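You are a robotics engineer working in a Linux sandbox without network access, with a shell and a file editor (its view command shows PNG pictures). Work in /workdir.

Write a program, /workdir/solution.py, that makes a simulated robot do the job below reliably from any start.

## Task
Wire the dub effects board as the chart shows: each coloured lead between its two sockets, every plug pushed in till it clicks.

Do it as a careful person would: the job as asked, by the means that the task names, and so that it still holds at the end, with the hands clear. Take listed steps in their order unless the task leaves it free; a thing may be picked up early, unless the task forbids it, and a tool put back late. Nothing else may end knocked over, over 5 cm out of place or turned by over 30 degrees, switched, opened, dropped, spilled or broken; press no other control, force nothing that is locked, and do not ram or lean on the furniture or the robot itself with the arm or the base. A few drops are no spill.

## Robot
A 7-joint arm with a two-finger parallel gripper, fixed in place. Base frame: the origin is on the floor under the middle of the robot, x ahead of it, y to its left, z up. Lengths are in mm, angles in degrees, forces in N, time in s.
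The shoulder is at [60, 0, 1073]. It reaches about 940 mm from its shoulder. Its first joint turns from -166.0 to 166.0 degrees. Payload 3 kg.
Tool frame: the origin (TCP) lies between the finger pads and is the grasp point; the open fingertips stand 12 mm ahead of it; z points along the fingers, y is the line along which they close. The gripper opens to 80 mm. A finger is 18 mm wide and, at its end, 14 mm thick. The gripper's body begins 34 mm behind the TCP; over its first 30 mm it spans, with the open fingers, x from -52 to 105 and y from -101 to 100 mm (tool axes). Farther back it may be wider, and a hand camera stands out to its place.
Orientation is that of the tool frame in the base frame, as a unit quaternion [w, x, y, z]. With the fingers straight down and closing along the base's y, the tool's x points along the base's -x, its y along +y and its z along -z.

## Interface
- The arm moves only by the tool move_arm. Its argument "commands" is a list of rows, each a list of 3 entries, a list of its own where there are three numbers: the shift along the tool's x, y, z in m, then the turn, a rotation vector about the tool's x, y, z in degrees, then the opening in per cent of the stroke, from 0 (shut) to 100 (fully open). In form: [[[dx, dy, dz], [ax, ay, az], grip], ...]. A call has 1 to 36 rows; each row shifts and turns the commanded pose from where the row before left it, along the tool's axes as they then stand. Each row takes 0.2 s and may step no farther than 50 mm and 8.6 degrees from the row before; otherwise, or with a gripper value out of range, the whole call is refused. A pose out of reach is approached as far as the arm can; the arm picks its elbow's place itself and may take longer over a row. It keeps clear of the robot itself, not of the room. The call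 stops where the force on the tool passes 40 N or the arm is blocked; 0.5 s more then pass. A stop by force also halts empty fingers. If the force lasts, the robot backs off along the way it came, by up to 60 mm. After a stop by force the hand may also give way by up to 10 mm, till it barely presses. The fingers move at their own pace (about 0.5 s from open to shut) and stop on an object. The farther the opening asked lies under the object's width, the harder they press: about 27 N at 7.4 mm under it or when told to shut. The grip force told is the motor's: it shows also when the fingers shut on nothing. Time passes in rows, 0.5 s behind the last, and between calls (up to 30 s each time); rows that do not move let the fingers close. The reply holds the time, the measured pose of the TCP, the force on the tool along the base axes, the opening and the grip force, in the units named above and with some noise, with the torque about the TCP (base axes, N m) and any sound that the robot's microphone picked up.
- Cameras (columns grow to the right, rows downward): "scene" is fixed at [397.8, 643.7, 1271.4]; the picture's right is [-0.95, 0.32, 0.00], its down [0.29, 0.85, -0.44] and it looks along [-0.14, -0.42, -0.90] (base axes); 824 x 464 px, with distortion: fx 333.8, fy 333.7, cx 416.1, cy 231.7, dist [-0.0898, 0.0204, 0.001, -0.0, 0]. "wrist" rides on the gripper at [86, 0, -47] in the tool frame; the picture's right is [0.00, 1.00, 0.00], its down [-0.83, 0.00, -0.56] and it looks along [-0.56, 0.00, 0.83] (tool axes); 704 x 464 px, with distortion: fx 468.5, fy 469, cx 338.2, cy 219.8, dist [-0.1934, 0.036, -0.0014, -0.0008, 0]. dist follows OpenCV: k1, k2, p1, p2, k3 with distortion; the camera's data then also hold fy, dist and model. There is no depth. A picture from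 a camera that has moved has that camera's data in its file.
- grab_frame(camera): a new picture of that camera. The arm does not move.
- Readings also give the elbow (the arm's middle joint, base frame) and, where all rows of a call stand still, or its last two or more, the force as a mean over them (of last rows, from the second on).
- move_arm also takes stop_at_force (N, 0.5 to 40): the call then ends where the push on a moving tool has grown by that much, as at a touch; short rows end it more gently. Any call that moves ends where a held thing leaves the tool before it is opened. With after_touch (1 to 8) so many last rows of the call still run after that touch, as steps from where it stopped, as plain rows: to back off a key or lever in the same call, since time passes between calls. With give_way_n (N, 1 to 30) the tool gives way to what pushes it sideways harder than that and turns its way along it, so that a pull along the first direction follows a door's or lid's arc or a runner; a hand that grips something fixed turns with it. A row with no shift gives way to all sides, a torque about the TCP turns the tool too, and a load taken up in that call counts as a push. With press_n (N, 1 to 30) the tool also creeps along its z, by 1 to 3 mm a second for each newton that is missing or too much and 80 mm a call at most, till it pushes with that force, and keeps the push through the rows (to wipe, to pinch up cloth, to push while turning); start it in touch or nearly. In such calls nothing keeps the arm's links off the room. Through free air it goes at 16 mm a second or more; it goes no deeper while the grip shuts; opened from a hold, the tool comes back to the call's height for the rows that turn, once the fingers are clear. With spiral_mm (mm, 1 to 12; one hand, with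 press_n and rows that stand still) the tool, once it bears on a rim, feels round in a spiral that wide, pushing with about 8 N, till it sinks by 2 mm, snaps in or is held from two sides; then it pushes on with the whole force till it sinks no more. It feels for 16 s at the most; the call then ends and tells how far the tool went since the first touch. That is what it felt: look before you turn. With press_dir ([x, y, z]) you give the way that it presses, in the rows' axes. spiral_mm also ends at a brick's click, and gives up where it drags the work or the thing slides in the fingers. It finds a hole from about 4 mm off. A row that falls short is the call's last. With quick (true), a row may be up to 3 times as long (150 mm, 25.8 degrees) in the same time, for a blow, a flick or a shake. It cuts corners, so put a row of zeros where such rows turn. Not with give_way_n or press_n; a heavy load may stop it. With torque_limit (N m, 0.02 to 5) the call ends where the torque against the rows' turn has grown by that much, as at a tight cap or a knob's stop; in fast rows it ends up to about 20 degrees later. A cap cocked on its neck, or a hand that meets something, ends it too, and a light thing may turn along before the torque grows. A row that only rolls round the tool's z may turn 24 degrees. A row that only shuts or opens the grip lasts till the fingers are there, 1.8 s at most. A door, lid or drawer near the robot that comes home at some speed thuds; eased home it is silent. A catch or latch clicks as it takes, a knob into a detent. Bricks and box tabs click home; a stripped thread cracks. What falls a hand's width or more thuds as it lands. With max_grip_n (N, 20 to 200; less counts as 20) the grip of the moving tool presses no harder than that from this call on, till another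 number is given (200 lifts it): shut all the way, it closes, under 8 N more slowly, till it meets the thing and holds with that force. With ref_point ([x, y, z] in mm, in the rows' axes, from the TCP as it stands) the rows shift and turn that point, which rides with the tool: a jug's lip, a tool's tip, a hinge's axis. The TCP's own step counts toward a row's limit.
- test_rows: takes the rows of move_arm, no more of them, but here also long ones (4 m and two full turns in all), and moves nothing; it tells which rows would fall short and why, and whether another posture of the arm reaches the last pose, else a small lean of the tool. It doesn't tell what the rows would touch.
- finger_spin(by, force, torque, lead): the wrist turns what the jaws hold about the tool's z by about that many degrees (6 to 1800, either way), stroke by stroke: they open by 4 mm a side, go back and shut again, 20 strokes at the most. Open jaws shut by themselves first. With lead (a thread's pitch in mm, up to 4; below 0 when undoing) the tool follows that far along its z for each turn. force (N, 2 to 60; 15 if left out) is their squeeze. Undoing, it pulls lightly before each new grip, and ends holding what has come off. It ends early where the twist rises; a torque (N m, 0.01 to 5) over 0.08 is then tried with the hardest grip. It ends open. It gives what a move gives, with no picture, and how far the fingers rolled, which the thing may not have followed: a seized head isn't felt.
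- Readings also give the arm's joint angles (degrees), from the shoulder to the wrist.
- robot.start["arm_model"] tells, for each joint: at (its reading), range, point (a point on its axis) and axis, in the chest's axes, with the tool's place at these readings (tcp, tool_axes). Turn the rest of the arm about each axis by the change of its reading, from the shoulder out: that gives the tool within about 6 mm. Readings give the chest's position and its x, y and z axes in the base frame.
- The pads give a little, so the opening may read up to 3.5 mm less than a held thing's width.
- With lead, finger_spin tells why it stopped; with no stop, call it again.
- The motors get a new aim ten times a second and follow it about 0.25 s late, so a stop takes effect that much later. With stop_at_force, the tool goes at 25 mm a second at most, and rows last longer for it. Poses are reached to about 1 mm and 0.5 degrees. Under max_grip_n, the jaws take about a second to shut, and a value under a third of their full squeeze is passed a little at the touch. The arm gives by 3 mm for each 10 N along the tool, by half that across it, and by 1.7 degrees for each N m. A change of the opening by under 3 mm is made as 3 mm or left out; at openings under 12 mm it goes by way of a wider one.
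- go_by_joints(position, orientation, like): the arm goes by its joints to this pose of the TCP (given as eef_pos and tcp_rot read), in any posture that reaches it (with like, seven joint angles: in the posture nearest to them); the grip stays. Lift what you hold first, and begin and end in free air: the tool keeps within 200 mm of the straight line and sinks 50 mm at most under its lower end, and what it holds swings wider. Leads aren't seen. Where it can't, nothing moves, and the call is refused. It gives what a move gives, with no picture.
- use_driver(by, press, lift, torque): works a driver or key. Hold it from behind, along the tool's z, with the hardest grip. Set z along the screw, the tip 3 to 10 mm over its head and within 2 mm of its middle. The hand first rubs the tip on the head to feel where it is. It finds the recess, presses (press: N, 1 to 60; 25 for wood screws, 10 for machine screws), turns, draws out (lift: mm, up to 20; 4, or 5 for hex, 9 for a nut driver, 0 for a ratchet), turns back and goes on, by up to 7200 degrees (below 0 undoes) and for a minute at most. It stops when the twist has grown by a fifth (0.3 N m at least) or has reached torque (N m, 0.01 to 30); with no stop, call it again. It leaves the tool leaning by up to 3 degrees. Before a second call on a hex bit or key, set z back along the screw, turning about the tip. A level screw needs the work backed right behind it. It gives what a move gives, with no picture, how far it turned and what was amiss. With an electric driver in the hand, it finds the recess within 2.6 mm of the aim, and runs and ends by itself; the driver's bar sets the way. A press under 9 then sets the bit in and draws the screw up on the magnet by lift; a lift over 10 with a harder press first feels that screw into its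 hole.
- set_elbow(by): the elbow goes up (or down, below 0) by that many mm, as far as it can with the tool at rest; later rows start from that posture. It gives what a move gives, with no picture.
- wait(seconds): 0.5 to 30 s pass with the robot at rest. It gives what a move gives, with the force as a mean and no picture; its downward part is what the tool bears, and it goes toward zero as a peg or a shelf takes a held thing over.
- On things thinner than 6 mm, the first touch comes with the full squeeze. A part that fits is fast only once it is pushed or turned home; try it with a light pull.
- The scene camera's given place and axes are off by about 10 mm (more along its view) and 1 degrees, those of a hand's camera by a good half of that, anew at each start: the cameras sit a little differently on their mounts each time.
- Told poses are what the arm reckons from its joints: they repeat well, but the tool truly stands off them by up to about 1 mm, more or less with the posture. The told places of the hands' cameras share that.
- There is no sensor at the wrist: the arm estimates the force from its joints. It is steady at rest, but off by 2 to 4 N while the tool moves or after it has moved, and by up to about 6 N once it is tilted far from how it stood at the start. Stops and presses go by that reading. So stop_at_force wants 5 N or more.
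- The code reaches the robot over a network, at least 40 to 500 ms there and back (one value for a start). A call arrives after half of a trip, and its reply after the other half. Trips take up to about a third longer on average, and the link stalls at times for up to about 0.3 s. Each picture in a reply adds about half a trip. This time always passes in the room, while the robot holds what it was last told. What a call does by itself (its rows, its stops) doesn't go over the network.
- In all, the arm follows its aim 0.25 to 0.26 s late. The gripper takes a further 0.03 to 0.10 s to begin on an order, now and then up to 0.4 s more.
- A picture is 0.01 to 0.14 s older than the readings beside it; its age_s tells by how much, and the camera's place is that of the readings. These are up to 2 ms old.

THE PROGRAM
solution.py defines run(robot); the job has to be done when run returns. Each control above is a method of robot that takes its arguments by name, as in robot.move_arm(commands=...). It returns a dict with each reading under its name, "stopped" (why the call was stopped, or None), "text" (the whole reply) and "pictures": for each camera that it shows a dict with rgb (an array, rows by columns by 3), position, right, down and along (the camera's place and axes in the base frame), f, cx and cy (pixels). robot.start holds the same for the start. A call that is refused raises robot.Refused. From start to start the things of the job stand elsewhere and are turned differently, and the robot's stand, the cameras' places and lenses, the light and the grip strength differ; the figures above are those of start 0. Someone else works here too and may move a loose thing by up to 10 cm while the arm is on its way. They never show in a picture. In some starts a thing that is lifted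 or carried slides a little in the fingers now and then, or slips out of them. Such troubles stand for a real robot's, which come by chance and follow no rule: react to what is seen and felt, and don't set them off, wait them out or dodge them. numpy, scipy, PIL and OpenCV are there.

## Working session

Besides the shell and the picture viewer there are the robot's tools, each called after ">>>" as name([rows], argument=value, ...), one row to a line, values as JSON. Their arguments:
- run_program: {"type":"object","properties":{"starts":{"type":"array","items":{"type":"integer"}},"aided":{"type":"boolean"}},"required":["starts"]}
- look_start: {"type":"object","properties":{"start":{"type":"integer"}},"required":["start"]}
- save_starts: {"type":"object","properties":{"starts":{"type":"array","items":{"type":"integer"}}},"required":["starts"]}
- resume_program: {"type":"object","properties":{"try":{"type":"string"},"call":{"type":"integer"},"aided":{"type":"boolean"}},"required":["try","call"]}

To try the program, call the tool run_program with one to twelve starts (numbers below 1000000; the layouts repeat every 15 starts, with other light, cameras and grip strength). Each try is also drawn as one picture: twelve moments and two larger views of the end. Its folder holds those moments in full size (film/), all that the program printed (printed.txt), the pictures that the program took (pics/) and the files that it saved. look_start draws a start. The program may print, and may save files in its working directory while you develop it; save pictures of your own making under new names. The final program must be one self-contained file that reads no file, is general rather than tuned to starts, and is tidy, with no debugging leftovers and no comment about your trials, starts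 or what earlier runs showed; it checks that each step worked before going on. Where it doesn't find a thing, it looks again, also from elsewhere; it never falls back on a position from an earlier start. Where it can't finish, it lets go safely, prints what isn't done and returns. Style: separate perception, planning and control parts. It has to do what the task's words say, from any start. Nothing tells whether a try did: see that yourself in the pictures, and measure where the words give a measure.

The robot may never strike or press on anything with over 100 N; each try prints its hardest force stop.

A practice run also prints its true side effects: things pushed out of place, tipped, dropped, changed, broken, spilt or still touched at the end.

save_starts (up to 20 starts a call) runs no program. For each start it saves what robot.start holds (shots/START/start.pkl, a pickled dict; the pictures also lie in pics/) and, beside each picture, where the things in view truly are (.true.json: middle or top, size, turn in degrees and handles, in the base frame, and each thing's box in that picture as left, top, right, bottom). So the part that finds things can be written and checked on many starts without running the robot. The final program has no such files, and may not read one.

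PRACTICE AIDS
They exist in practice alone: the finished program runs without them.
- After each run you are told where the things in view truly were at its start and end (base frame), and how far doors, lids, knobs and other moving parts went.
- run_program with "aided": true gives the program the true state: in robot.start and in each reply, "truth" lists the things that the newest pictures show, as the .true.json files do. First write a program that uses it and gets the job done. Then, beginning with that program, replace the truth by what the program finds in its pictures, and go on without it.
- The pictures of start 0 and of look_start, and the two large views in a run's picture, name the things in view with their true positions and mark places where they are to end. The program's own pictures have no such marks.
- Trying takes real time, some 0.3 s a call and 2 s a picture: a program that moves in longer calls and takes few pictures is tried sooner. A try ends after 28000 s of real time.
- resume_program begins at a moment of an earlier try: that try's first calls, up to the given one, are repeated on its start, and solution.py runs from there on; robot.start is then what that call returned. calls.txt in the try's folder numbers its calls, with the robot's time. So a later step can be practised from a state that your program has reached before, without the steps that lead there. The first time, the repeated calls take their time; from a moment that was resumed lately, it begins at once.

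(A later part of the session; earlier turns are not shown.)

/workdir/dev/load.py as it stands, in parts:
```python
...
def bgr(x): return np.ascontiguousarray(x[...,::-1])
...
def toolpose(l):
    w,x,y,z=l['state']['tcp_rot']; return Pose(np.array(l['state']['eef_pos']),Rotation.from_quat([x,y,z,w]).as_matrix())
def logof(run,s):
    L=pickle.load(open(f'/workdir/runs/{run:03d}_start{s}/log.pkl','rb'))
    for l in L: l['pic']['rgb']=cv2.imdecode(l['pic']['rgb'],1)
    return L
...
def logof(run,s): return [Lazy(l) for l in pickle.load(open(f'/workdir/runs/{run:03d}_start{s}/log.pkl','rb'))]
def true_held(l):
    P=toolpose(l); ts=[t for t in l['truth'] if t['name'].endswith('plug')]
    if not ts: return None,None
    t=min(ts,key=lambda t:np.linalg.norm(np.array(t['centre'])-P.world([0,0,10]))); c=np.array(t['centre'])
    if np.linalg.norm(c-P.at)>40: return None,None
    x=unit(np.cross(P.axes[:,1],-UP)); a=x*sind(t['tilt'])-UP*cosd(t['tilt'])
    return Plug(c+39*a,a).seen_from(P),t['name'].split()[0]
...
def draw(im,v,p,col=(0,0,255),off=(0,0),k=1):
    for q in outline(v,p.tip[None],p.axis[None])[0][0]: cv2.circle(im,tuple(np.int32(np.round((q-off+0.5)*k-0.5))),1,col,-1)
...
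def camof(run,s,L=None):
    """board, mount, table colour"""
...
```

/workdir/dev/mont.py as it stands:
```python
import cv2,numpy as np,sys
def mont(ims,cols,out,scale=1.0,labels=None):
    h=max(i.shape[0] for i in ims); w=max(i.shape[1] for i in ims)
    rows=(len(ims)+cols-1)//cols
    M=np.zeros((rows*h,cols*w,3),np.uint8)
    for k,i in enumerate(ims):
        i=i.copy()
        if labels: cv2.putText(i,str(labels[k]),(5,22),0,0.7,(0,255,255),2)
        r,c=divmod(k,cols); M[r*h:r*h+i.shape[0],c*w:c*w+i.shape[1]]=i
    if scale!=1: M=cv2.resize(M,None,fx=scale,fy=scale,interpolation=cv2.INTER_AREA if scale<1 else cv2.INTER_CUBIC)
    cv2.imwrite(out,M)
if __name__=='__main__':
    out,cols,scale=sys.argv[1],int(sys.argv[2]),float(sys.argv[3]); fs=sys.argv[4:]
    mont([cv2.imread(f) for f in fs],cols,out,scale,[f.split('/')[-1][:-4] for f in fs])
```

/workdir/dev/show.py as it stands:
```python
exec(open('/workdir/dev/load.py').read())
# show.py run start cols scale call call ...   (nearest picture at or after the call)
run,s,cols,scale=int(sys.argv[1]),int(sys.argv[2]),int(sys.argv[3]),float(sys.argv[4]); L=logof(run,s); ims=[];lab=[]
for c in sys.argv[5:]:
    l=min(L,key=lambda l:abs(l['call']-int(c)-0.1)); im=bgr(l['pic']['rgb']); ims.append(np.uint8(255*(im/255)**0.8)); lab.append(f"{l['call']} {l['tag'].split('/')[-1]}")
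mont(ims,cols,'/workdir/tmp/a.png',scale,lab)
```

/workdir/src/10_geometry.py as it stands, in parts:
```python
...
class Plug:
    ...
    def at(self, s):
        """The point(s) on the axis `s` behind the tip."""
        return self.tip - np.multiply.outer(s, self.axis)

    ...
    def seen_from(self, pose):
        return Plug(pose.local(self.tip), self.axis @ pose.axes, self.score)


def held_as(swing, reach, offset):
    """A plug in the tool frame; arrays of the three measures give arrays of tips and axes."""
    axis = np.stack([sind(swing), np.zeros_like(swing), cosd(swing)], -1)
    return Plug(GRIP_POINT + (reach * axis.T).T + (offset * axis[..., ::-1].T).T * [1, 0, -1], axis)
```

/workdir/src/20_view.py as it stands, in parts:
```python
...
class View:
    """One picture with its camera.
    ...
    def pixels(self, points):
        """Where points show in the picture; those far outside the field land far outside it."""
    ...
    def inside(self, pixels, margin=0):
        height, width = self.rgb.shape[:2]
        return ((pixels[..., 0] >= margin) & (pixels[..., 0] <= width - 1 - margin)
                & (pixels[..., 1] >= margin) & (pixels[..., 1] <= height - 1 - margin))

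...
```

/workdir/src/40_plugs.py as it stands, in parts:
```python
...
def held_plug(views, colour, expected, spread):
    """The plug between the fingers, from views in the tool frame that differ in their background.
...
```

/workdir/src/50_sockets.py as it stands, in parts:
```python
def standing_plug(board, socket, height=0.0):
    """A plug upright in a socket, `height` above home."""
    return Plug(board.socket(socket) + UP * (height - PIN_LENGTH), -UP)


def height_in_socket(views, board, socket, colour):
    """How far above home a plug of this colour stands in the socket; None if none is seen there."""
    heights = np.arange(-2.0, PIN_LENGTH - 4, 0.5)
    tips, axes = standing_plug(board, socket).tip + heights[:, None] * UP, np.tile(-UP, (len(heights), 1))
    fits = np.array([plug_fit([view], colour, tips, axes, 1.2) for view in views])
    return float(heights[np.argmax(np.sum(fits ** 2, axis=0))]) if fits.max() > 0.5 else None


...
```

View /workdir/tmp/b.png

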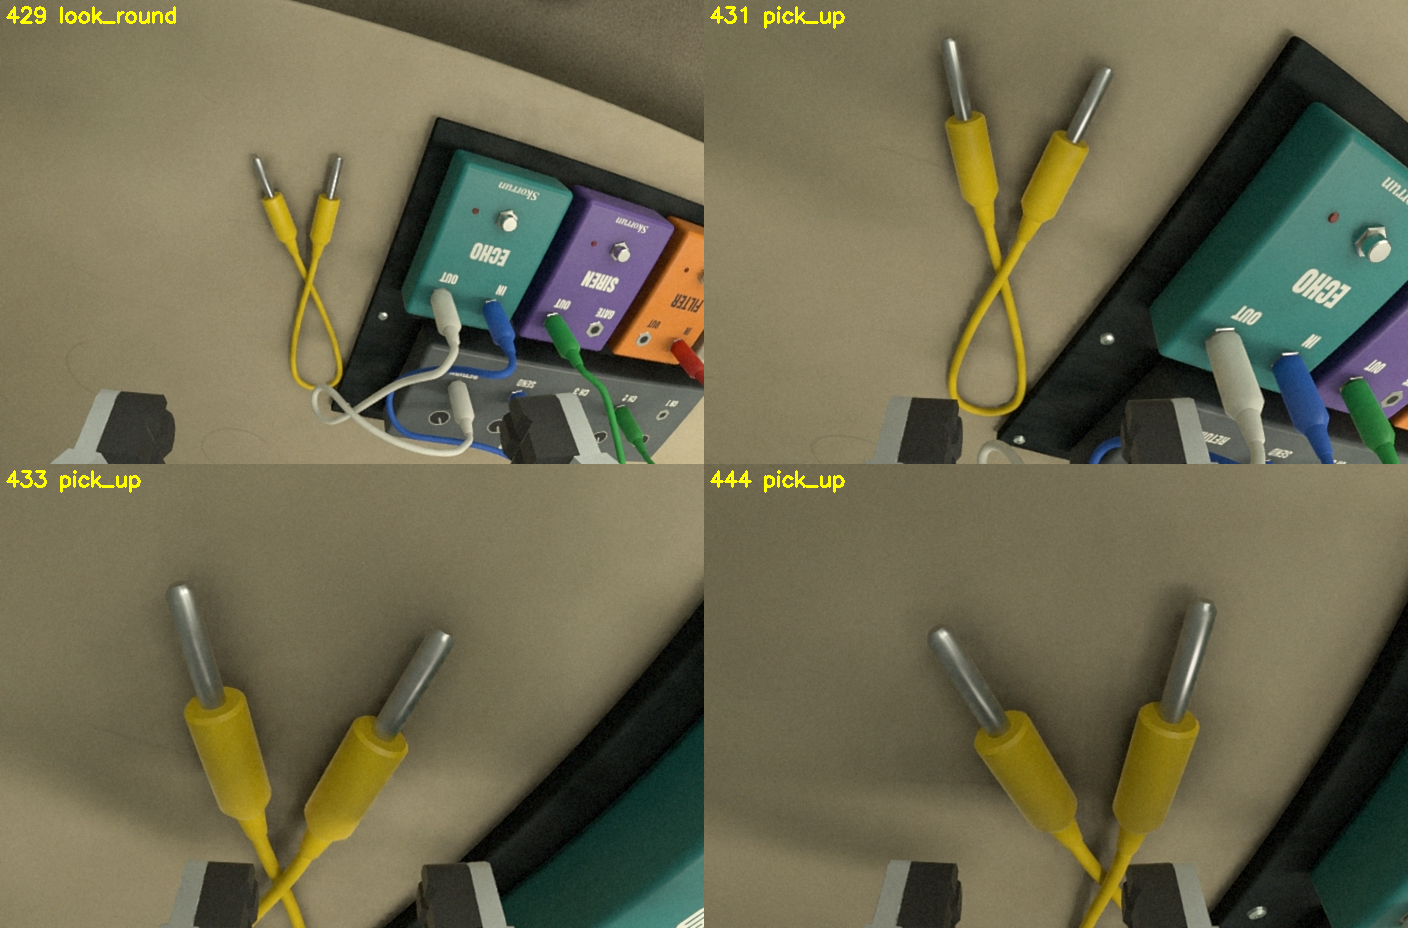

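View /workdir/tmp/c.png

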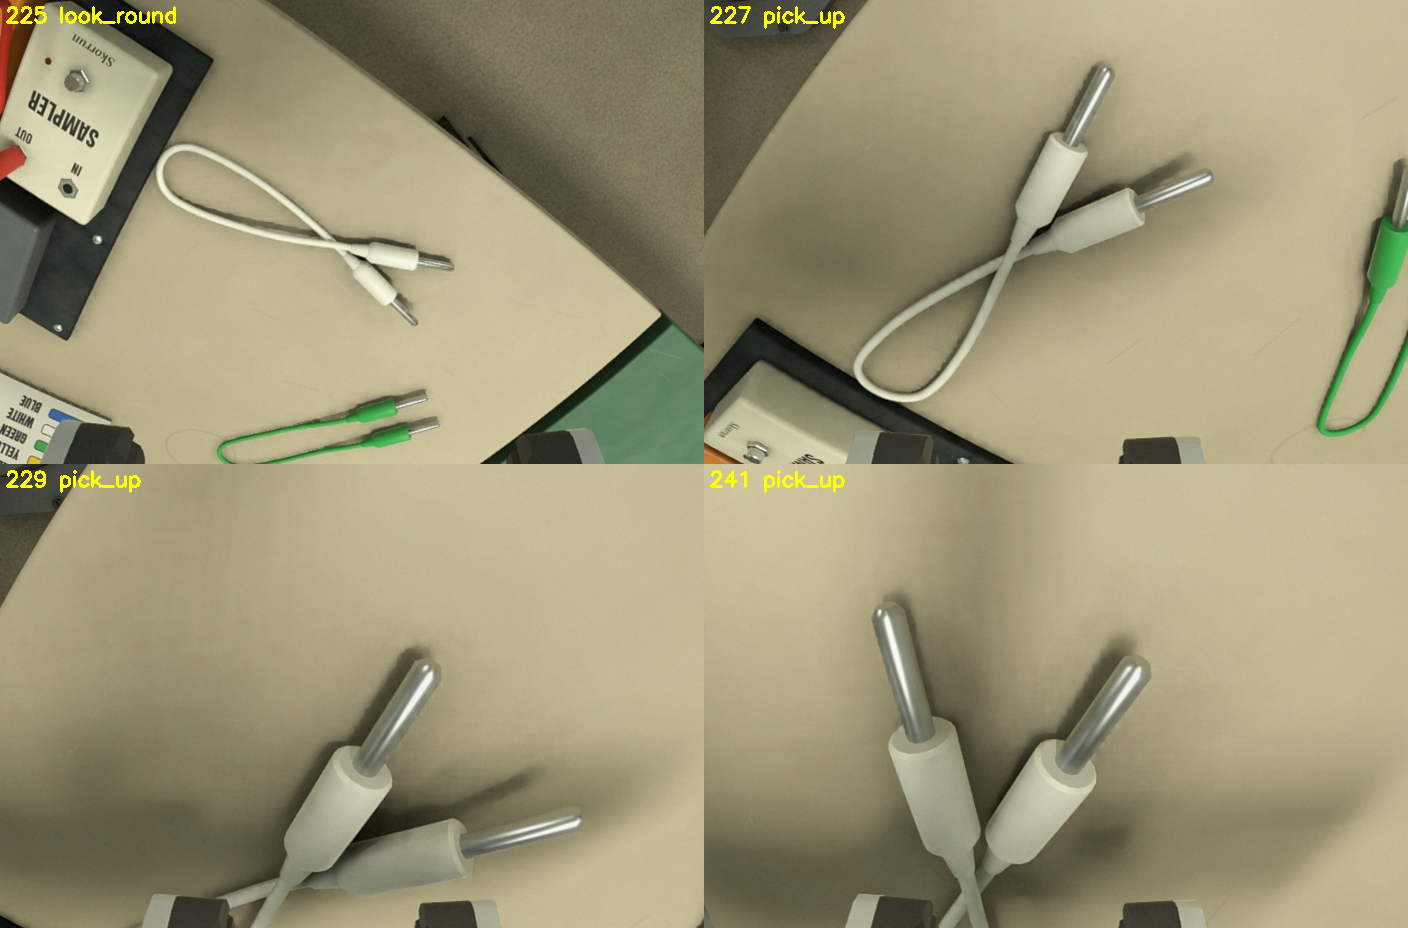

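View /workdir/tmp/a.png

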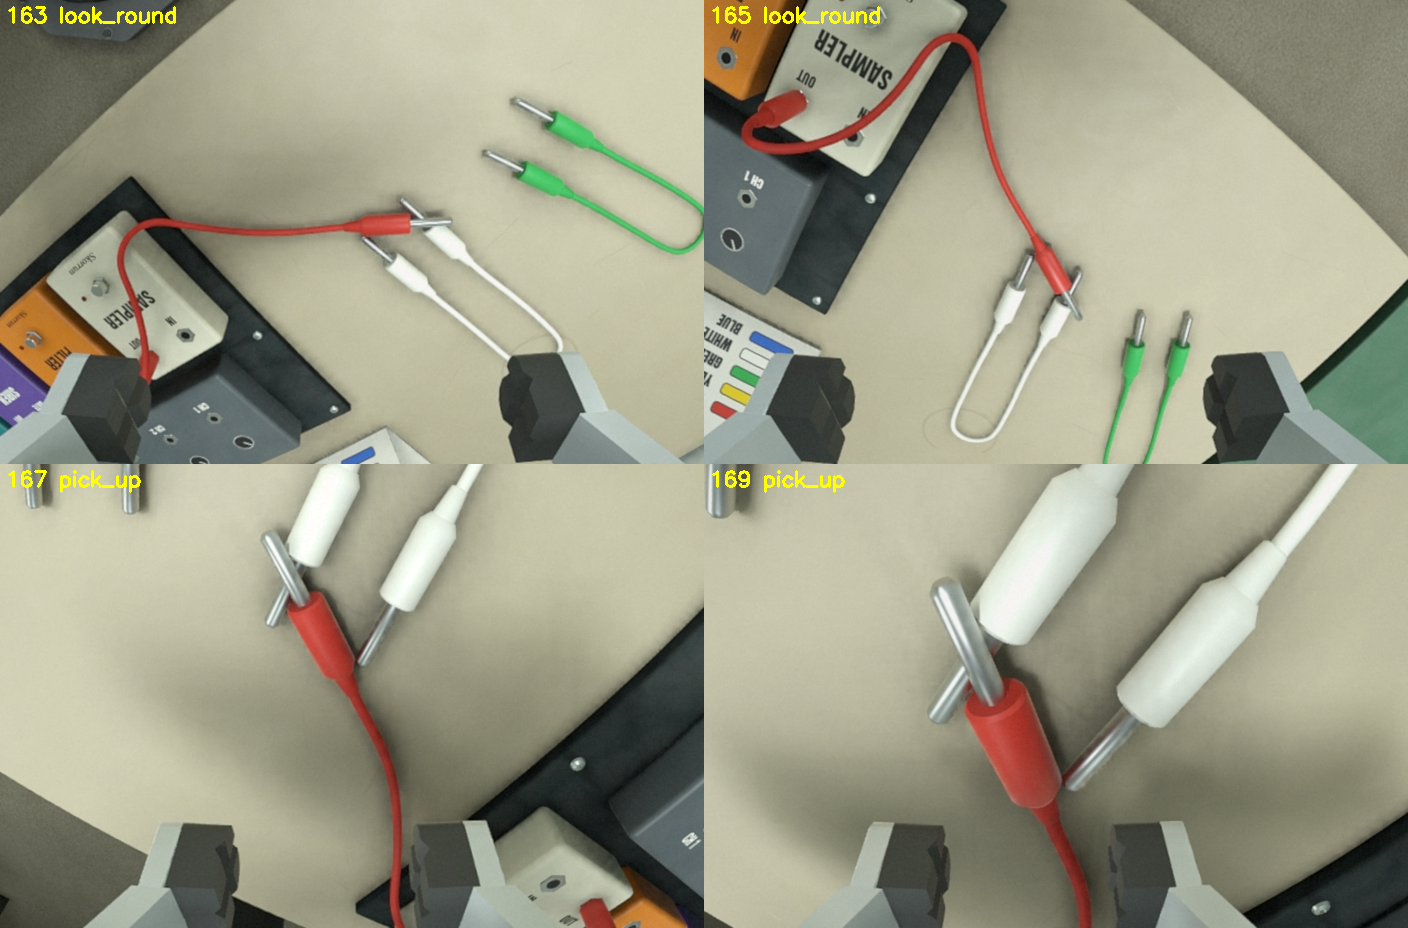

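```bash
cd /workdir && cat src/20_view.py src/40_plugs.py src/50_sockets.py
```

```text
# ---------------------------------------------------------------------- perception: pictures

class View:
    """One picture with its camera.

    `mount` corrects the told place by a shift and a turn (rad); `table` is the table's colour.
    """

    def __init__(self, picture, mount=np.zeros(6), table=None):
        self.table = table
        self.rgb = np.asarray(picture["rgb"])
        left, _, right = np.linalg.svd(np.column_stack([picture[k] for k in ("right", "down", "along")]))
        self.told = Pose(np.array(picture["position"], float), left @ right)
        self.focal = np.array([picture["f"], picture.get("fy", picture["f"])], float)
        self.centre = np.array([picture["cx"], picture["cy"]], float)
        self.dist = np.array(picture.get("dist", np.zeros(5)), float)
        self.smooth = np.sqrt(cv2.GaussianBlur(self.rgb.astype(np.float32), (0, 0), 0.7) + 4)
        self.linear = cv2.GaussianBlur((self.rgb.astype(np.float32) / 255) ** 2.2, (0, 0), 0.7)
        self.masks = {}
        self.remount(mount)

    def remount(self, mount):
        self.at = self.told.world(mount[:3])
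        self.axes = self.told.axes @ Rotation.from_rotvec(mount[3:]).as_matrix()
        return self

    def seen_from(self, pose):
        """The same picture with its camera placed in another frame."""
        view = copy(self)
        view.at, view.axes = pose.local(self.at), pose.axes.T @ self.axes
        return view

    def pixels(self, points):
        """Where points show in the picture; those far outside the field land far outside it."""
        local = (np.asarray(points, float) - self.at) @ self.axes
        depth = np.maximum(local[..., 2], 1e-3)
        x, y = local[..., 0] / depth, local[..., 1] / depth
        k1, k2, p1, p2, k3 = self.dist
        r2 = np.minimum(x * x + y * y, 3.0)
        gain = 1 + r2 * (k1 + r2 * (k2 + r2 * k3))
        bent = np.stack([x * gain + 2 * p1 * x * y + p2 * (r2 + 2 * x * x),
                         y * gain + 2 * p2 * x * y + p1 * (r2 + 2 * y * y)], -1)
        return np.clip(bent * self.focal + self.centre, -9000, 9000)

    def rays(self, pixels):
        matrix = np.array([[self.focal[0], 0, self.centre[0]], [0, self.focal[1], self.centre[1]], [0, 0, 1]])
        flat = cv2.undistortPointsIter(np.asarray(pixels, float).reshape(-1, 1, 2), matrix, self.dist,
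                                       None, None, (3, 30, 1e-8)).reshape(-1, 2)
        return unit(np.column_stack([flat, np.ones(len(flat))]) @ self.axes.T)

    def on_level(self, pixels, z):
        rays = self.rays(pixels)
        return self.at + rays * ((z - self.at[2]) / np.minimum(rays[:, 2], -1e-3))[:, None]

    def inside(self, pixels, margin=0):
        height, width = self.rgb.shape[:2]
        return ((pixels[..., 0] >= margin) & (pixels[..., 0] <= width - 1 - margin)
                & (pixels[..., 1] >= margin) & (pixels[..., 1] <= height - 1 - margin))

    def unwarp(self, image, points):
        """The image's values at a grid of points in space."""
        return sample(image, self.pixels(points))


def sample(image, pixels, outside=0.0):
    """Interpolated values of an image at an array of pixels of any shape."""
    flat = np.asarray(pixels, np.float32).reshape(-1, 2)
    count = len(flat)
    flat = np.pad(flat, ((0, -count % 1024), (0, 0))).reshape(-1, 1024, 2)
    values = cv2.remap(image, flat, None, cv2.INTER_LINEAR, borderValue=(outside,) * 4)
    return values.reshape((-1,) + image.shape[2:])[:count].reshape(pixels.shape[:-1] + image.shape[2:])


def grid(frame, us, vs, height=0.0):
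    """Points of a frame's plane: rows follow `vs`, columns `us`."""
    u, v = np.meshgrid(us, vs)
    return frame.world(np.stack([u, v, np.full_like(u, height, float)], -1))


def ramp(value, low, high):
    return np.clip((value - low) / (high - low), 0.0, 1.0).astype(np.float32)


def hue_sat_value(rgb):
    hsv = cv2.cvtColor(np.asarray(rgb, np.float32) / 255, cv2.COLOR_RGB2HSV)
    return hsv[..., 0], hsv[..., 1], hsv[..., 2]


def near_hue(hue, middle, full, none):
    return ramp(np.abs(wrap(hue - middle)), none, full)


def tint_of(rgb):
    """How blue and how green colours are, whatever their brightness."""
    red, green, blue = np.moveaxis(np.log(np.asarray(rgb, np.float32) + 2), -1, 0)
    return np.stack([blue - red, green - (red + blue) / 2], -1)


# --------------------------------------------------------------------- perception: the plugs

def whiteness(view):
    """White plastic is less yellow than the table, in the light as in the shade."""
    rgb = cv2.GaussianBlur(view.rgb.astype(np.float32), (0, 0), 0.9)
    tint = tint_of(rgb) - tint_of(view.table)
    table = tint[np.linalg.norm(tint, axis=2) < 0.06]
    blue, green = np.moveaxis(tint - (np.median(table, axis=0) if len(table) > 2000 else 0), 2, 0)
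    light = rgb[..., 1] / view.table[1]
    neutral = ramp(blue, 0.05, 0.12) * ramp(np.abs(green + 0.04), 0.12, 0.07) * ramp(light, 0.3, 0.45)
    return np.maximum(neutral * ramp(blue - 0.08 * ramp(light, 0.7, 1.0), 0.31, 0.25), ramp(rgb.min(axis=2), 232, 246))


def lead_mask(view, colour):
    """How much each pixel looks like this lead, from 0 to 1."""
    if colour not in view.masks and colour == "white":
        view.masks[colour] = whiteness(view)
    elif colour not in view.masks:
        hue, sat, value = hue_sat_value(cv2.GaussianBlur(view.rgb, (0, 0), 0.7))
        least = 0.48 if colour == "yellow" else 0.38
        mask = near_hue(hue, *LEAD_HUES[colour]) * ramp(sat, least, least + 0.14) * ramp(value, 0.03, 0.08)
        brightest = cv2.dilate(mask * value, np.ones((5, 5), np.uint8))     # colour bleeds into a dark ground
        view.masks[colour] = mask * ramp(value / (brightest + 0.01), 0.4, 0.65)
    return view.masks[colour]


# Points of a plug's outline: along its sides as (distance from the tip, radius), round the
# barrel's shoulder and round the tip as angles from the middle.
SIDES = np.array([(s, BARREL_RADIUS) for s in (32.5, 35, 37.5, 41, 45, 50, 55, 60)]
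                 + [(68, 4.3), (72, 3.9), (76, 3.5)] + [(s, PIN_RADIUS) for s in (4, 8, 12, 16, 20)])
SHOULDER_ANGLES = np.array([-58, -44, -32, 32, 44, 58])
TIP_ANGLES = np.array([-40, -20, 0, 20, 40])
BARREL, BOOT, PIN, SHOULDER, TIP = range(5)
OUTLINE_PART = np.array(2 * (8 * [BARREL] + 3 * [BOOT] + 5 * [PIN]) + 6 * [SHOULDER] + 5 * [TIP])


def outline(view, tips, axes):
    """The outlines of plugs (n of them) in a picture: pixels and outward steps of 1 mm, (n, k, 2)."""
    tips, axes = tips[:, None], axes[:, None]
    offset = view.at - tips
    ahead = np.sum(offset * axes, -1, keepdims=True)
    away = np.maximum(np.linalg.norm(offset - ahead * axes, axis=-1, keepdims=True), 1.1 * BARREL_RADIUS)
    facing = unit(offset - ahead * axes)
    side = np.cross(axes, facing)
    s, radius = SIDES[:, :1], SIDES[:, 1:]
    points, normals = [], []
    for sign in (1, -1):
        normals.append(radius / away * facing + sign * np.sqrt(1 - (radius / away) ** 2) * side)
        points.append(tips - s * axes + radius * normals[-1])
    half = np.where(ahead + PIN_LENGTH < 0, 1.0, -1.0)
    angles = SHOULDER_ANGLES[:, None]
    rim = (BARREL_RADIUS - 0.4) * (half * cosd(angles) * facing + sind(angles) * side)
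    points.append(tips - (PIN_LENGTH + 0.4) * axes + rim)
    outward = np.cross(half * cosd(angles) * side - sind(angles) * facing, view.at - points[-1])
    normals.append(unit(outward * np.sign(np.sum(outward * axes, -1, keepdims=True))))
    ball = tips - PIN_RADIUS * axes
    onward = unit(np.cross(unit(view.at - ball), side))
    onward *= np.sign(np.sum(onward * axes, -1, keepdims=True))
    normals.append(cosd(TIP_ANGLES[:, None]) * onward + sind(TIP_ANGLES[:, None]) * side)
    points.append(ball + PIN_RADIUS * normals[-1])
    points, normals = np.concatenate(points, 1), np.concatenate(normals, 1)
    pixels = view.pixels(points)
    return pixels, view.pixels(points + normals) - pixels


def plug_fit(views, colour, tips, axes, margin):
    """How well plugs fit the lead's colour, up to 1: coloured `margin` inside the outline, not outside."""
    total, seen = np.zeros(len(tips)), np.zeros(len(tips))
    for view in views:
        mask = lead_mask(view, colour)
        pixels, outward = outline(view, tips, axes)
        inner, outer = sample(mask, pixels - margin * outward), sample(mask, pixels + margin * outward)
        contrast = inner * (1 - outer)
        middle = view.pixels(tips[:, None] - np.arange(35, 62, 5.0)[:, None] * axes[:, None])
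        core = sample(mask, middle).mean(1)
        if colour == "white":       # a pin has the tint of white plastic, but is darker
            light = view.linear[..., 1].copy()
            inner *= ramp(sample(light, pixels - outward) / (sample(light, middle).mean(1, keepdims=True) + 1e-3), 0.4, 0.7)
        parts = [contrast[:, OUTLINE_PART == part].mean(1) for part in (BARREL, BOOT, SHOULDER)]
        bare_pin = 1 - np.maximum(inner, outer)[:, OUTLINE_PART == PIN].mean(1)
        shown = view.inside(pixels[:, OUTLINE_PART == BARREL], 2).all(1)
        total += shown * core * (0.42 * parts[0] + 0.18 * parts[1] + 0.2 * parts[2] + 0.2 * bare_pin)
        seen += shown
    return total / np.maximum(seen, min(2, len(views)))


def polish_plug(views, colour, plug, floor, flat=False):
    """The best fit near a rough plug, by a search that narrows step by step."""
    random = np.random.default_rng(0)
    middle, axis = plug.middle, plug.axis
    freedom = np.array([1.0, 1.0, 0.0 if flat else 1.0])
    for spread in np.geomspace(4.0, 0.25, 12):
        middles = middle + random.normal(0, spread, (160, 3)) * freedom
        axes = unit(axis + random.normal(0, spread / 18, (160, 3)) * freedom)
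        middles[:, 2] = np.maximum(middles[:, 2], floor - 2)
        fits = plug_fit(views, colour, middles + PLUG_MIDDLE * axes, axes, np.clip(spread, 1.0, 2.5))
        best = np.argsort(-fits)[:10]
        middle, axis = middles[best].mean(0), unit(axes[best].mean(0))
    tip = middle + PLUG_MIDDLE * axis
    return Plug(tip, axis, float(plug_fit(views, colour, tip[None], axis[None], 2.0)[0]))


def thickness(view, colour):
    """Each pixel's distance to the edge of the lead's colour, as an angle of view (rad)."""
    solid = cv2.morphologyEx(np.uint8(lead_mask(view, colour) > 0.45), cv2.MORPH_CLOSE, np.ones((3, 3), np.uint8))
    return cv2.GaussianBlur(cv2.distanceTransform(solid, cv2.DIST_L2, 5), (0, 0), 1.0) / view.focal[0]


def barrel_spots(views, colour, heights, allowed):
    """Points at which the views show something of the colour that is as thick as a barrel."""
    maps = [thickness(view, colour) for view in views]
    spots = []
    for view, thick in zip(views, maps):
        ridge = (thick >= cv2.dilate(thick, np.ones((7, 7), np.uint8))) & (thick > 0.008)
        pixels = np.argwhere(ridge)[:, ::-1]
        if not len(pixels):
            continue
        points = np.stack([view.on_level(pixels, z) for z in heights], 1)
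        fit, seen = np.zeros(points.shape[:2]), np.zeros(points.shape[:2])
        for other, other_thick in zip(views, maps):
            there = other.pixels(points)
            radius = sample(other_thick, there) * ((points - other.at) @ other.axes[:, 2])
            fit += ramp(radius, 3.0, 6.3) * ramp(radius, 12.0, 9.0)
            seen += other.inside(there, 4)
        fit = fit / np.maximum(seen, min(2, len(views))) * allowed(points)
        fit -= 0.0005 * np.arange(len(heights))
        spots += [(row.max(), line[row.argmax()]) for row, line in zip(fit, points) if row.max() > 0.55]
    chosen = []
    for _, point in sorted(spots, key=lambda spot: -spot[0]):
        if all(np.linalg.norm(point - other) > 12 for other in chosen):
            chosen.append(point)
    return chosen[:24]


def sphere_directions(count):
    z = 1 - (np.arange(count) + 0.5) * 2 / count
    yaw = np.arange(count) * 137.508
    return np.column_stack([np.sqrt(1 - z * z) * cosd(yaw), np.sqrt(1 - z * z) * sind(yaw), z])


def find_plugs(views, colour, table_z, allowed=lambda points: 1.0, flat=False):
    """The plugs of a colour that the views show, best first. `flat` ones lie on the table.

    One view is enough for flat plugs; any other pose takes two views from different places.
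    """
    floor = table_z + BARREL_RADIUS
    heights = [floor] if flat else floor + np.arange(0, 150, 3.0)
    directions = np.array([level(yaw) for yaw in range(0, 360, 10)]) if flat else sphere_directions(220)
    axes = np.tile(directions, (3, 1))
    reach = PLUG_MIDDLE + np.repeat([-7.0, 0.0, 7.0], len(directions))[:, None]
    rough = []
    for spot in barrel_spots(views, colour, heights, allowed):
        fits = plug_fit(views, colour, spot + reach * axes, axes, 2.5)
        for _ in range(2):
            best = np.argmax(fits)
            rough.append(Plug(spot + reach[best] * axes[best], axes[best], fits[best]))
            fits[axes @ axes[best] > 0.3] = 0
    rough = sorted((plug for plug in rough if plug.score > 0.3), key=lambda plug: -plug.score)[:10]
    plugs = []
    for plug in sorted((polish_plug(views, colour, plug, floor, flat) for plug in rough), key=lambda plug: -plug.score):
        if plug.score > 0.5 and all(np.linalg.norm(plug.middle - other.middle) > 13 for other in plugs):
            plugs.append(plug)
    return plugs


def edges_near(view, colour, plug, reach):
    """The likeliest edge within `reach` of each outline point: its pixel, normal and clearness."""
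    pixels, outward = (part[0] for part in outline(view, plug.tip[None], plug.axis[None]))
    normals, scale = unit(outward), np.median(np.linalg.norm(outward, axis=1))
    width = reach * scale + 1.0
    steps = np.arange(-np.ceil(width) - 2.5, np.ceil(width) + 2.6, 0.5)
    along = normals[:, ::-1] * [1, -1] * 0.5 * scale
    lines = pixels[:, None] + steps[:, None] * normals[:, None]

    def steps_in(image):
        profile = sum(sample(image, lines + shift * along[:, None]) for shift in (-1, 0, 1)) / 3
        return profile[:, 4:] - profile[:, :-4]

    metal = (OUTLINE_PART == PIN) | (OUTLINE_PART == TIP)
    colour_ends = -np.where(metal[:, None], 0.5 * steps_in(lead_mask(view, "white")), steps_in(lead_mask(view, colour)))
    change = np.linalg.norm(steps_in(view.smooth), axis=2)
    change = np.minimum(change, 2.0) + 0.2 * change + 3 * np.maximum(colour_ends, 0)
    steps, each = steps[2:-2], np.arange(len(pixels))
    peaks = (change[:, 3:-3] >= change[:, 4:-2]) & (change[:, 3:-3] >= change[:, 2:-4])
    best = 3 + np.argmax(peaks * change[:, 3:-3] * np.exp(-0.7 * (steps[3:-3] / width) ** 2), axis=1)
    clear = ramp(change[each, best], 0.15, 0.8) * peaks.any(axis=1) * view.inside(pixels, 4)
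    change = np.linalg.norm(steps_in(view.linear), axis=2)      # blur mixes light: only here is an edge in its true place
    best += np.argmax([change[each, best + k] for k in range(-2, 3)], axis=0) - 2
    a, b, c = (change[each, best + k] for k in (-1, 0, 1))
    offset = steps[best] + 0.25 * np.clip((a - c) / np.minimum(a - 2 * b + c, -1e-9), -1, 1)
    return pixels + offset[:, None] * normals, normals, clear


def fit_edges(views, colour, plug, expected=lambda guess: [], shown=1.0):
    """The plug whose outline lies on the edges in the views, and the share of edges that agree.

    `expected` gives what else is known of the plug, as misses in standard deviations.
    """
    across = np.array(normals_of(plug.axis))

    def plug_of(x):
        axis = unit(plug.axis + x[3:] @ across / 30)
        return Plug(plug.middle + x[:3] + PLUG_MIDDLE * axis, axis, plug.score)

    def misses(x):
        guess = plug_of(x)
        return np.concatenate([np.sum((outline(view, guess.tip[None], guess.axis[None])[0][0] - found) * normals, axis=1)
                               for view, (found, normals, _) in zip(views, edges)])

    def residuals(x):
        miss = misses(x)
        return np.r_[weights * miss / np.sqrt(1 + (miss / tolerance) ** 2) / 0.7, expected(plug_of(x)), x / 8]

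    x = np.zeros(5)
    for reach, tolerance in ((1.6, 3.0), (1.0, 1.5), (0.5, 1.0)):
        edges = [edges_near(view, colour, plug_of(x), reach) for view in views]
        weights = np.concatenate([clear * shown for _, _, clear in edges])
        x = least_squares(residuals, x, method="lm", max_nfev=60).x
    agreeing = np.sum(weights * (np.abs(misses(x)) < 1.2)) / np.sum(shown * np.ones((len(views), len(OUTLINE_PART))))
    return plug_of(x), float(agreeing)


def plug_again(view, colour, plug):
    """A plug's place from a closer view, its height and dip being known; None if it isn't there."""
    def as_before(guess):
        return [(guess.middle[2] - plug.middle[2]) / 0.4, (guess.axis[2] - plug.axis[2]) / 0.02]

    found, agreeing = fit_edges([view], colour, polish_plug([view], colour, plug, -np.inf, flat=True), as_before)
    return found if agreeing > 0.3 and found.score > 0.35 else None


def held_plug(views, colour, expected, spread):
    """The plug between the fingers, from views in the tool frame that differ in their background.

    Its swing, reach and offset are likely within `spread` of those of `expected`, unless it has slid.
    """
    def surprise(swing, reach, offset):
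        return np.stack([swing - expected.swing, reach - expected.reach, offset - expected.offset], -1) / spread

    def unlikelihood(*measures):
        return np.log1p(np.sum(surprise(*measures) ** 2, -1) / 2)

    swing, reach, offset = (a.ravel() for a in np.meshgrid(np.arange(-32, 116, 3.0), np.arange(38, 70, 1.0),
                                                           np.arange(-11, 11.1, 1.0)))
    plugs = held_as(swing, reach, offset)
    front = np.r_[SIDES[:, 0], SIDES[:, 0], np.zeros(11)] < 40
    pixels, outward = outline(views[0], plugs.tip, plugs.axis)
    pixels, outward, parts = pixels[:, front], outward[:, front], OUTLINE_PART[front]
    contrasts = []
    for view in views:
        inner, outer = (sample(view.smooth, pixels + margin * outward) for margin in (-0.7, 0.7))
        contrasts.append(ramp(np.linalg.norm(inner - outer, axis=2), 0.2, 2.0) ** 0.7)
    contrast = (np.mean(contrasts, axis=0) + np.min(contrasts, axis=0)) / 2
    mask = sum(lead_mask(view, colour) for view in views) / len(views)
    coloured = sample(mask, pixels - outward) * (1 - sample(mask, pixels + outward))
    fit = (sum(weight * contrast[:, parts == part].mean(1)
               for part, weight in ((BARREL, 0.25), (SHOULDER, 0.25), (PIN, 0.35), (TIP, 0.15)))
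           + 0.5 * coloured[:, (parts == BARREL) | (parts == SHOULDER)].mean(1))
    promise = fit - 0.04 * unlikelihood(swing, reach, offset)

    def between_pads(guess):
        miss = surprise(guess.swing, guess.reach, guess.offset)
        return np.r_[guess.at(guess.reach)[1] / 0.7, guess.axis[1] / 0.02, 2 * miss / np.sqrt(1 + miss @ miss / 9)]

    found = []
    for _ in range(4):
        best = np.argmax(promise)
        plug, agreeing = fit_edges(views, colour, Plug(plugs.tip[best], plugs.axis[best]), between_pads, front * 1.0)
        found.append(Plug(plug.tip, plug.axis, agreeing + 0.3 * fit[best] - 0.03 * unlikelihood(plug.swing, plug.reach, plug.offset)))
        promise[(np.linalg.norm(plugs.tip - plugs.tip[best], axis=1) < 4) & (np.abs(swing - swing[best]) < 9)] = -1
    return max(found, key=lambda plug: plug.score)


def standing_plug(board, socket, height=0.0):
    """A plug upright in a socket, `height` above home."""
    return Plug(board.socket(socket) + UP * (height - PIN_LENGTH), -UP)


def height_in_socket(views, board, socket, colour):
    """How far above home a plug of this colour stands in the socket; None if none is seen there."""
    heights = np.arange(-2.0, PIN_LENGTH - 4, 0.5)
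    tips, axes = standing_plug(board, socket).tip + heights[:, None] * UP, np.tile(-UP, (len(heights), 1))
    fits = np.array([plug_fit([view], colour, tips, axes, 1.2) for view in views])
    return float(heights[np.argmax(np.sum(fits ** 2, axis=0))]) if fits.max() > 0.5 else None


def looks_empty(views, board, socket):
    """Whether any view shows the socket's open hole."""
    return any(list(SOCKETS).index(socket) in find_marks(view, board, 0.8, 1.6) for view in views)
```

```bash
cd /workdir && cat > tmp/t30.py <<'E'
exec(open('/workdir/dev/load.py').read())
W={'red':('SAMPLER OUT','FILTER IN'),'yellow':('FILTER OUT','CH 1'),'green':('SIREN OUT','CH 2'),'white':('ECHO OUT','RETURN'),'blue':('SEND','ECHO IN')}
ims=[];lab=[]
for s in (0,):
    L=logof(14,s); b,m,tc=camof(14,s,L)
    for l in L:
        if l['tag'].split('/')[-1] in('inspect','make_sure'):
            v=View(l['pic'],m,tc)
            for c,so in (('white','ECHO OUT'),('yellow','FILTER OUT')):
                p=standing_plug(b,so); px=v.pixels(p.at(42)); 
                if not v.inside(px,30): continue
                k=5; off=np.int32(px-32); im=bgr(np.pad(v.rgb,((40,40),(40,40),(0,0)))[off[1]+40:off[1]+104,off[0]+40:off[0]+104]); im=cv2.resize(im,None,fx=k,fy=k,interpolation=cv2.INTER_CUBIC)
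                draw(im,v,p,off=off,k=k); ims.append(im); lab.append(f"{l['call']} {height_in_socket([v],b,so,c)}")
mont(ims,5,'tmp/a.png',0.9,lab)
E
python3 tmp/t30.py
```

```text
(no output)
```

View /workdir/tmp/a.png

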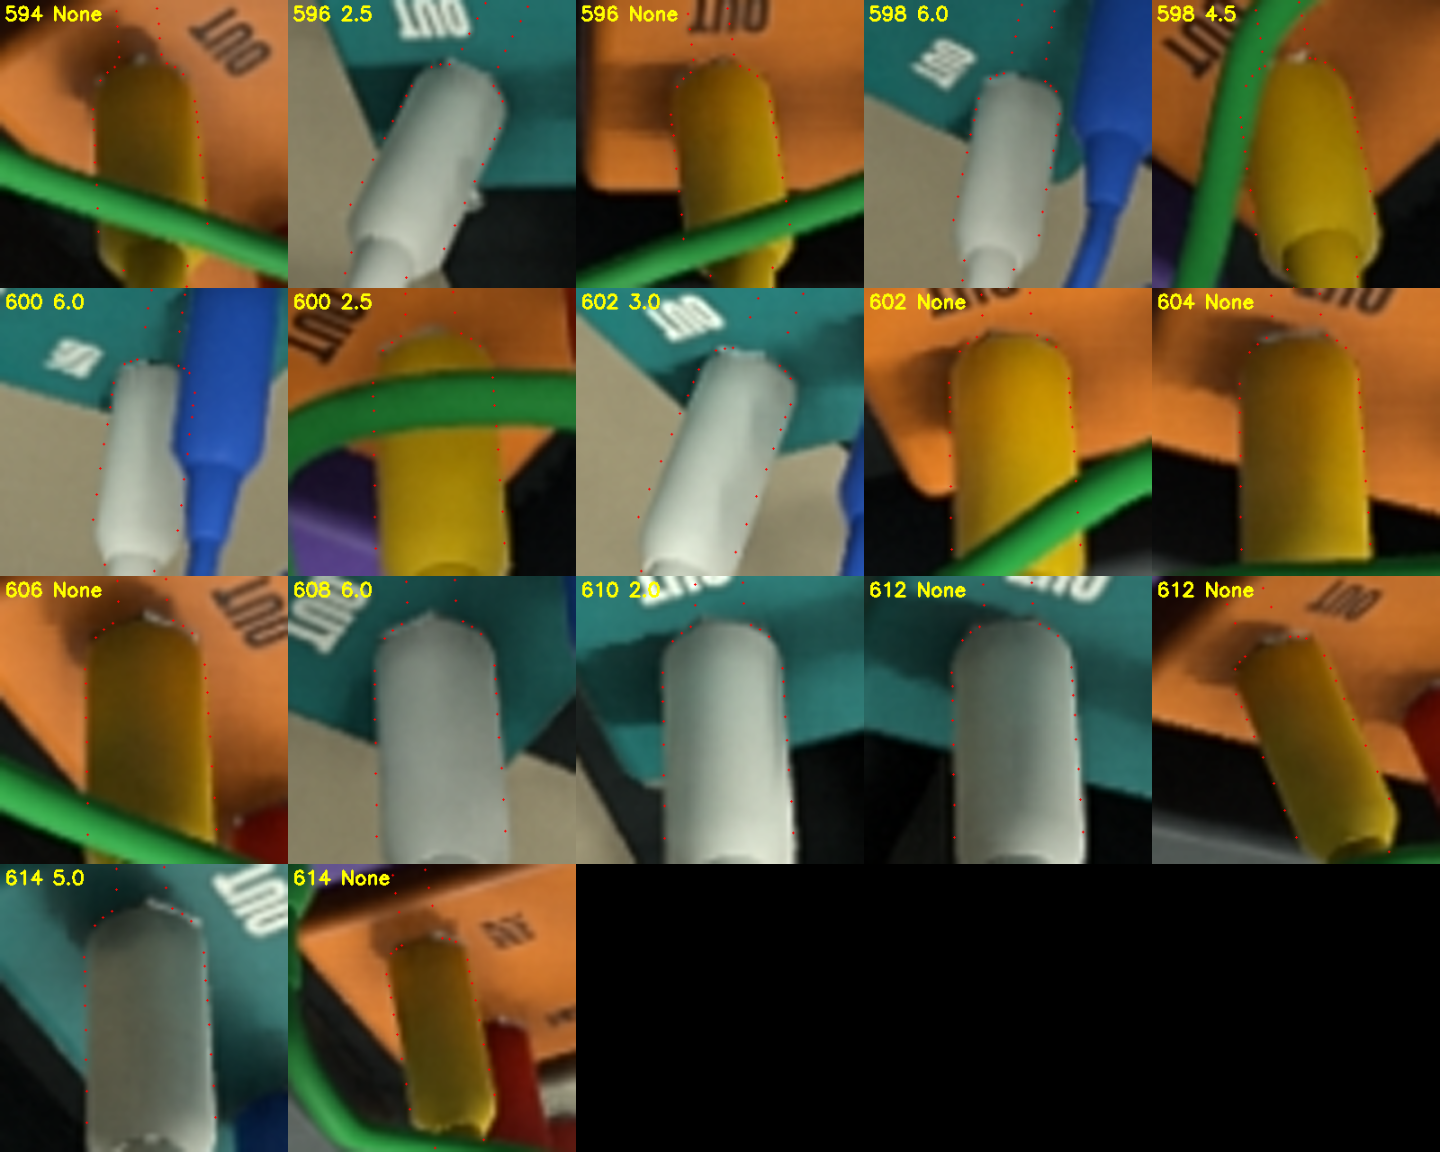

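```bash
cd /workdir && python3 dev/show.py 14 0 2 0.9 596 598 602 630; ls runs/014_start0/film | head -20
```

```text
00_0s.png
01_29s.png
02_83s.png
03_123s.png
04_175s.png
05_280s.png
06_392s.png
07_607s.png
08_720s.png
09_846s.png
10_1046s.png
11_1174s.png
```

View /workdir/tmp/a.png

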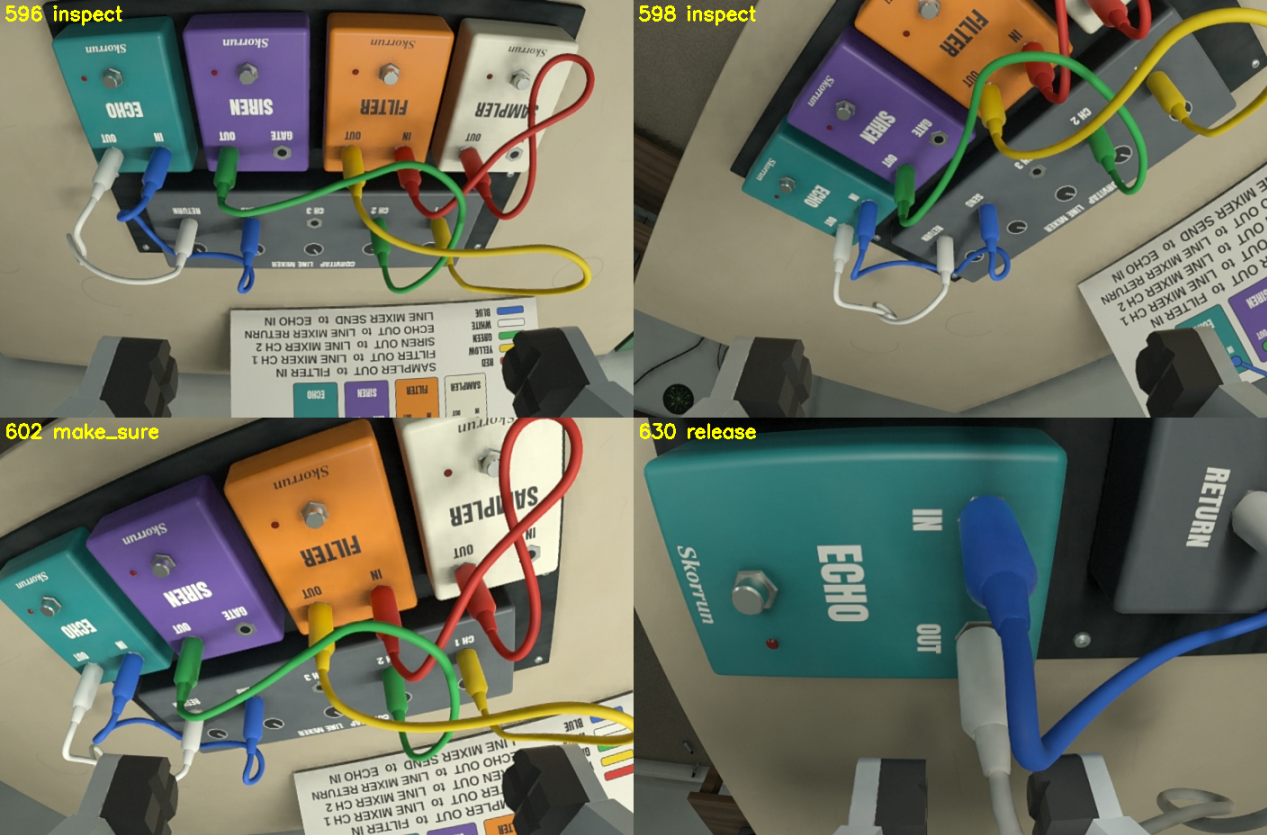

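```bash
cd /workdir && cat > tmp/t31.py <<'E'
exec(open('/workdir/dev/load.py').read())
ims=[];lab=[]
run,s=int(sys.argv[1]),int(sys.argv[2])
L=logof(run,s); b,m,tc=camof(run,s,L)
for c in map(int,sys.argv[3:]):
    i=[k for k,l in enumerate(L) if l['call']==c][0]
    ls=[L[i-1],L[i]]
    vs=[View(l['pic'],m,tc).seen_from(toolpose(l)) for l in ls]
    T,col=true_held(L[i])
    h=held_plug(vs,L[i]['colour'],held_as(3.5,53.,-6.),np.array((2.5,3,1.8)))
    for v in vs:
        k=3; px=v.pixels(T.at(22)); off=np.int32(px-(55,85)); im=cv2.resize(bgr(v.rgb[off[1]:off[1]+170,off[0]:off[0]+110]),None,fx=k,fy=k,interpolation=cv2.INTER_CUBIC)
        draw(im,v,h,off=off,k=k); draw(im,v,T,(255,255,0),off=off,k=k); ims.append(im); lab.append(f"{c} {h.swing:.0f} {h.tip[0]:.1f} T{T.swing:.0f} {T.tip[0]:.1f}")
mont(ims,4,'tmp/a.png',1,lab)
E
python3 tmp/t31.py 14 1 408 415 468 259
```

```text
(no output)
```

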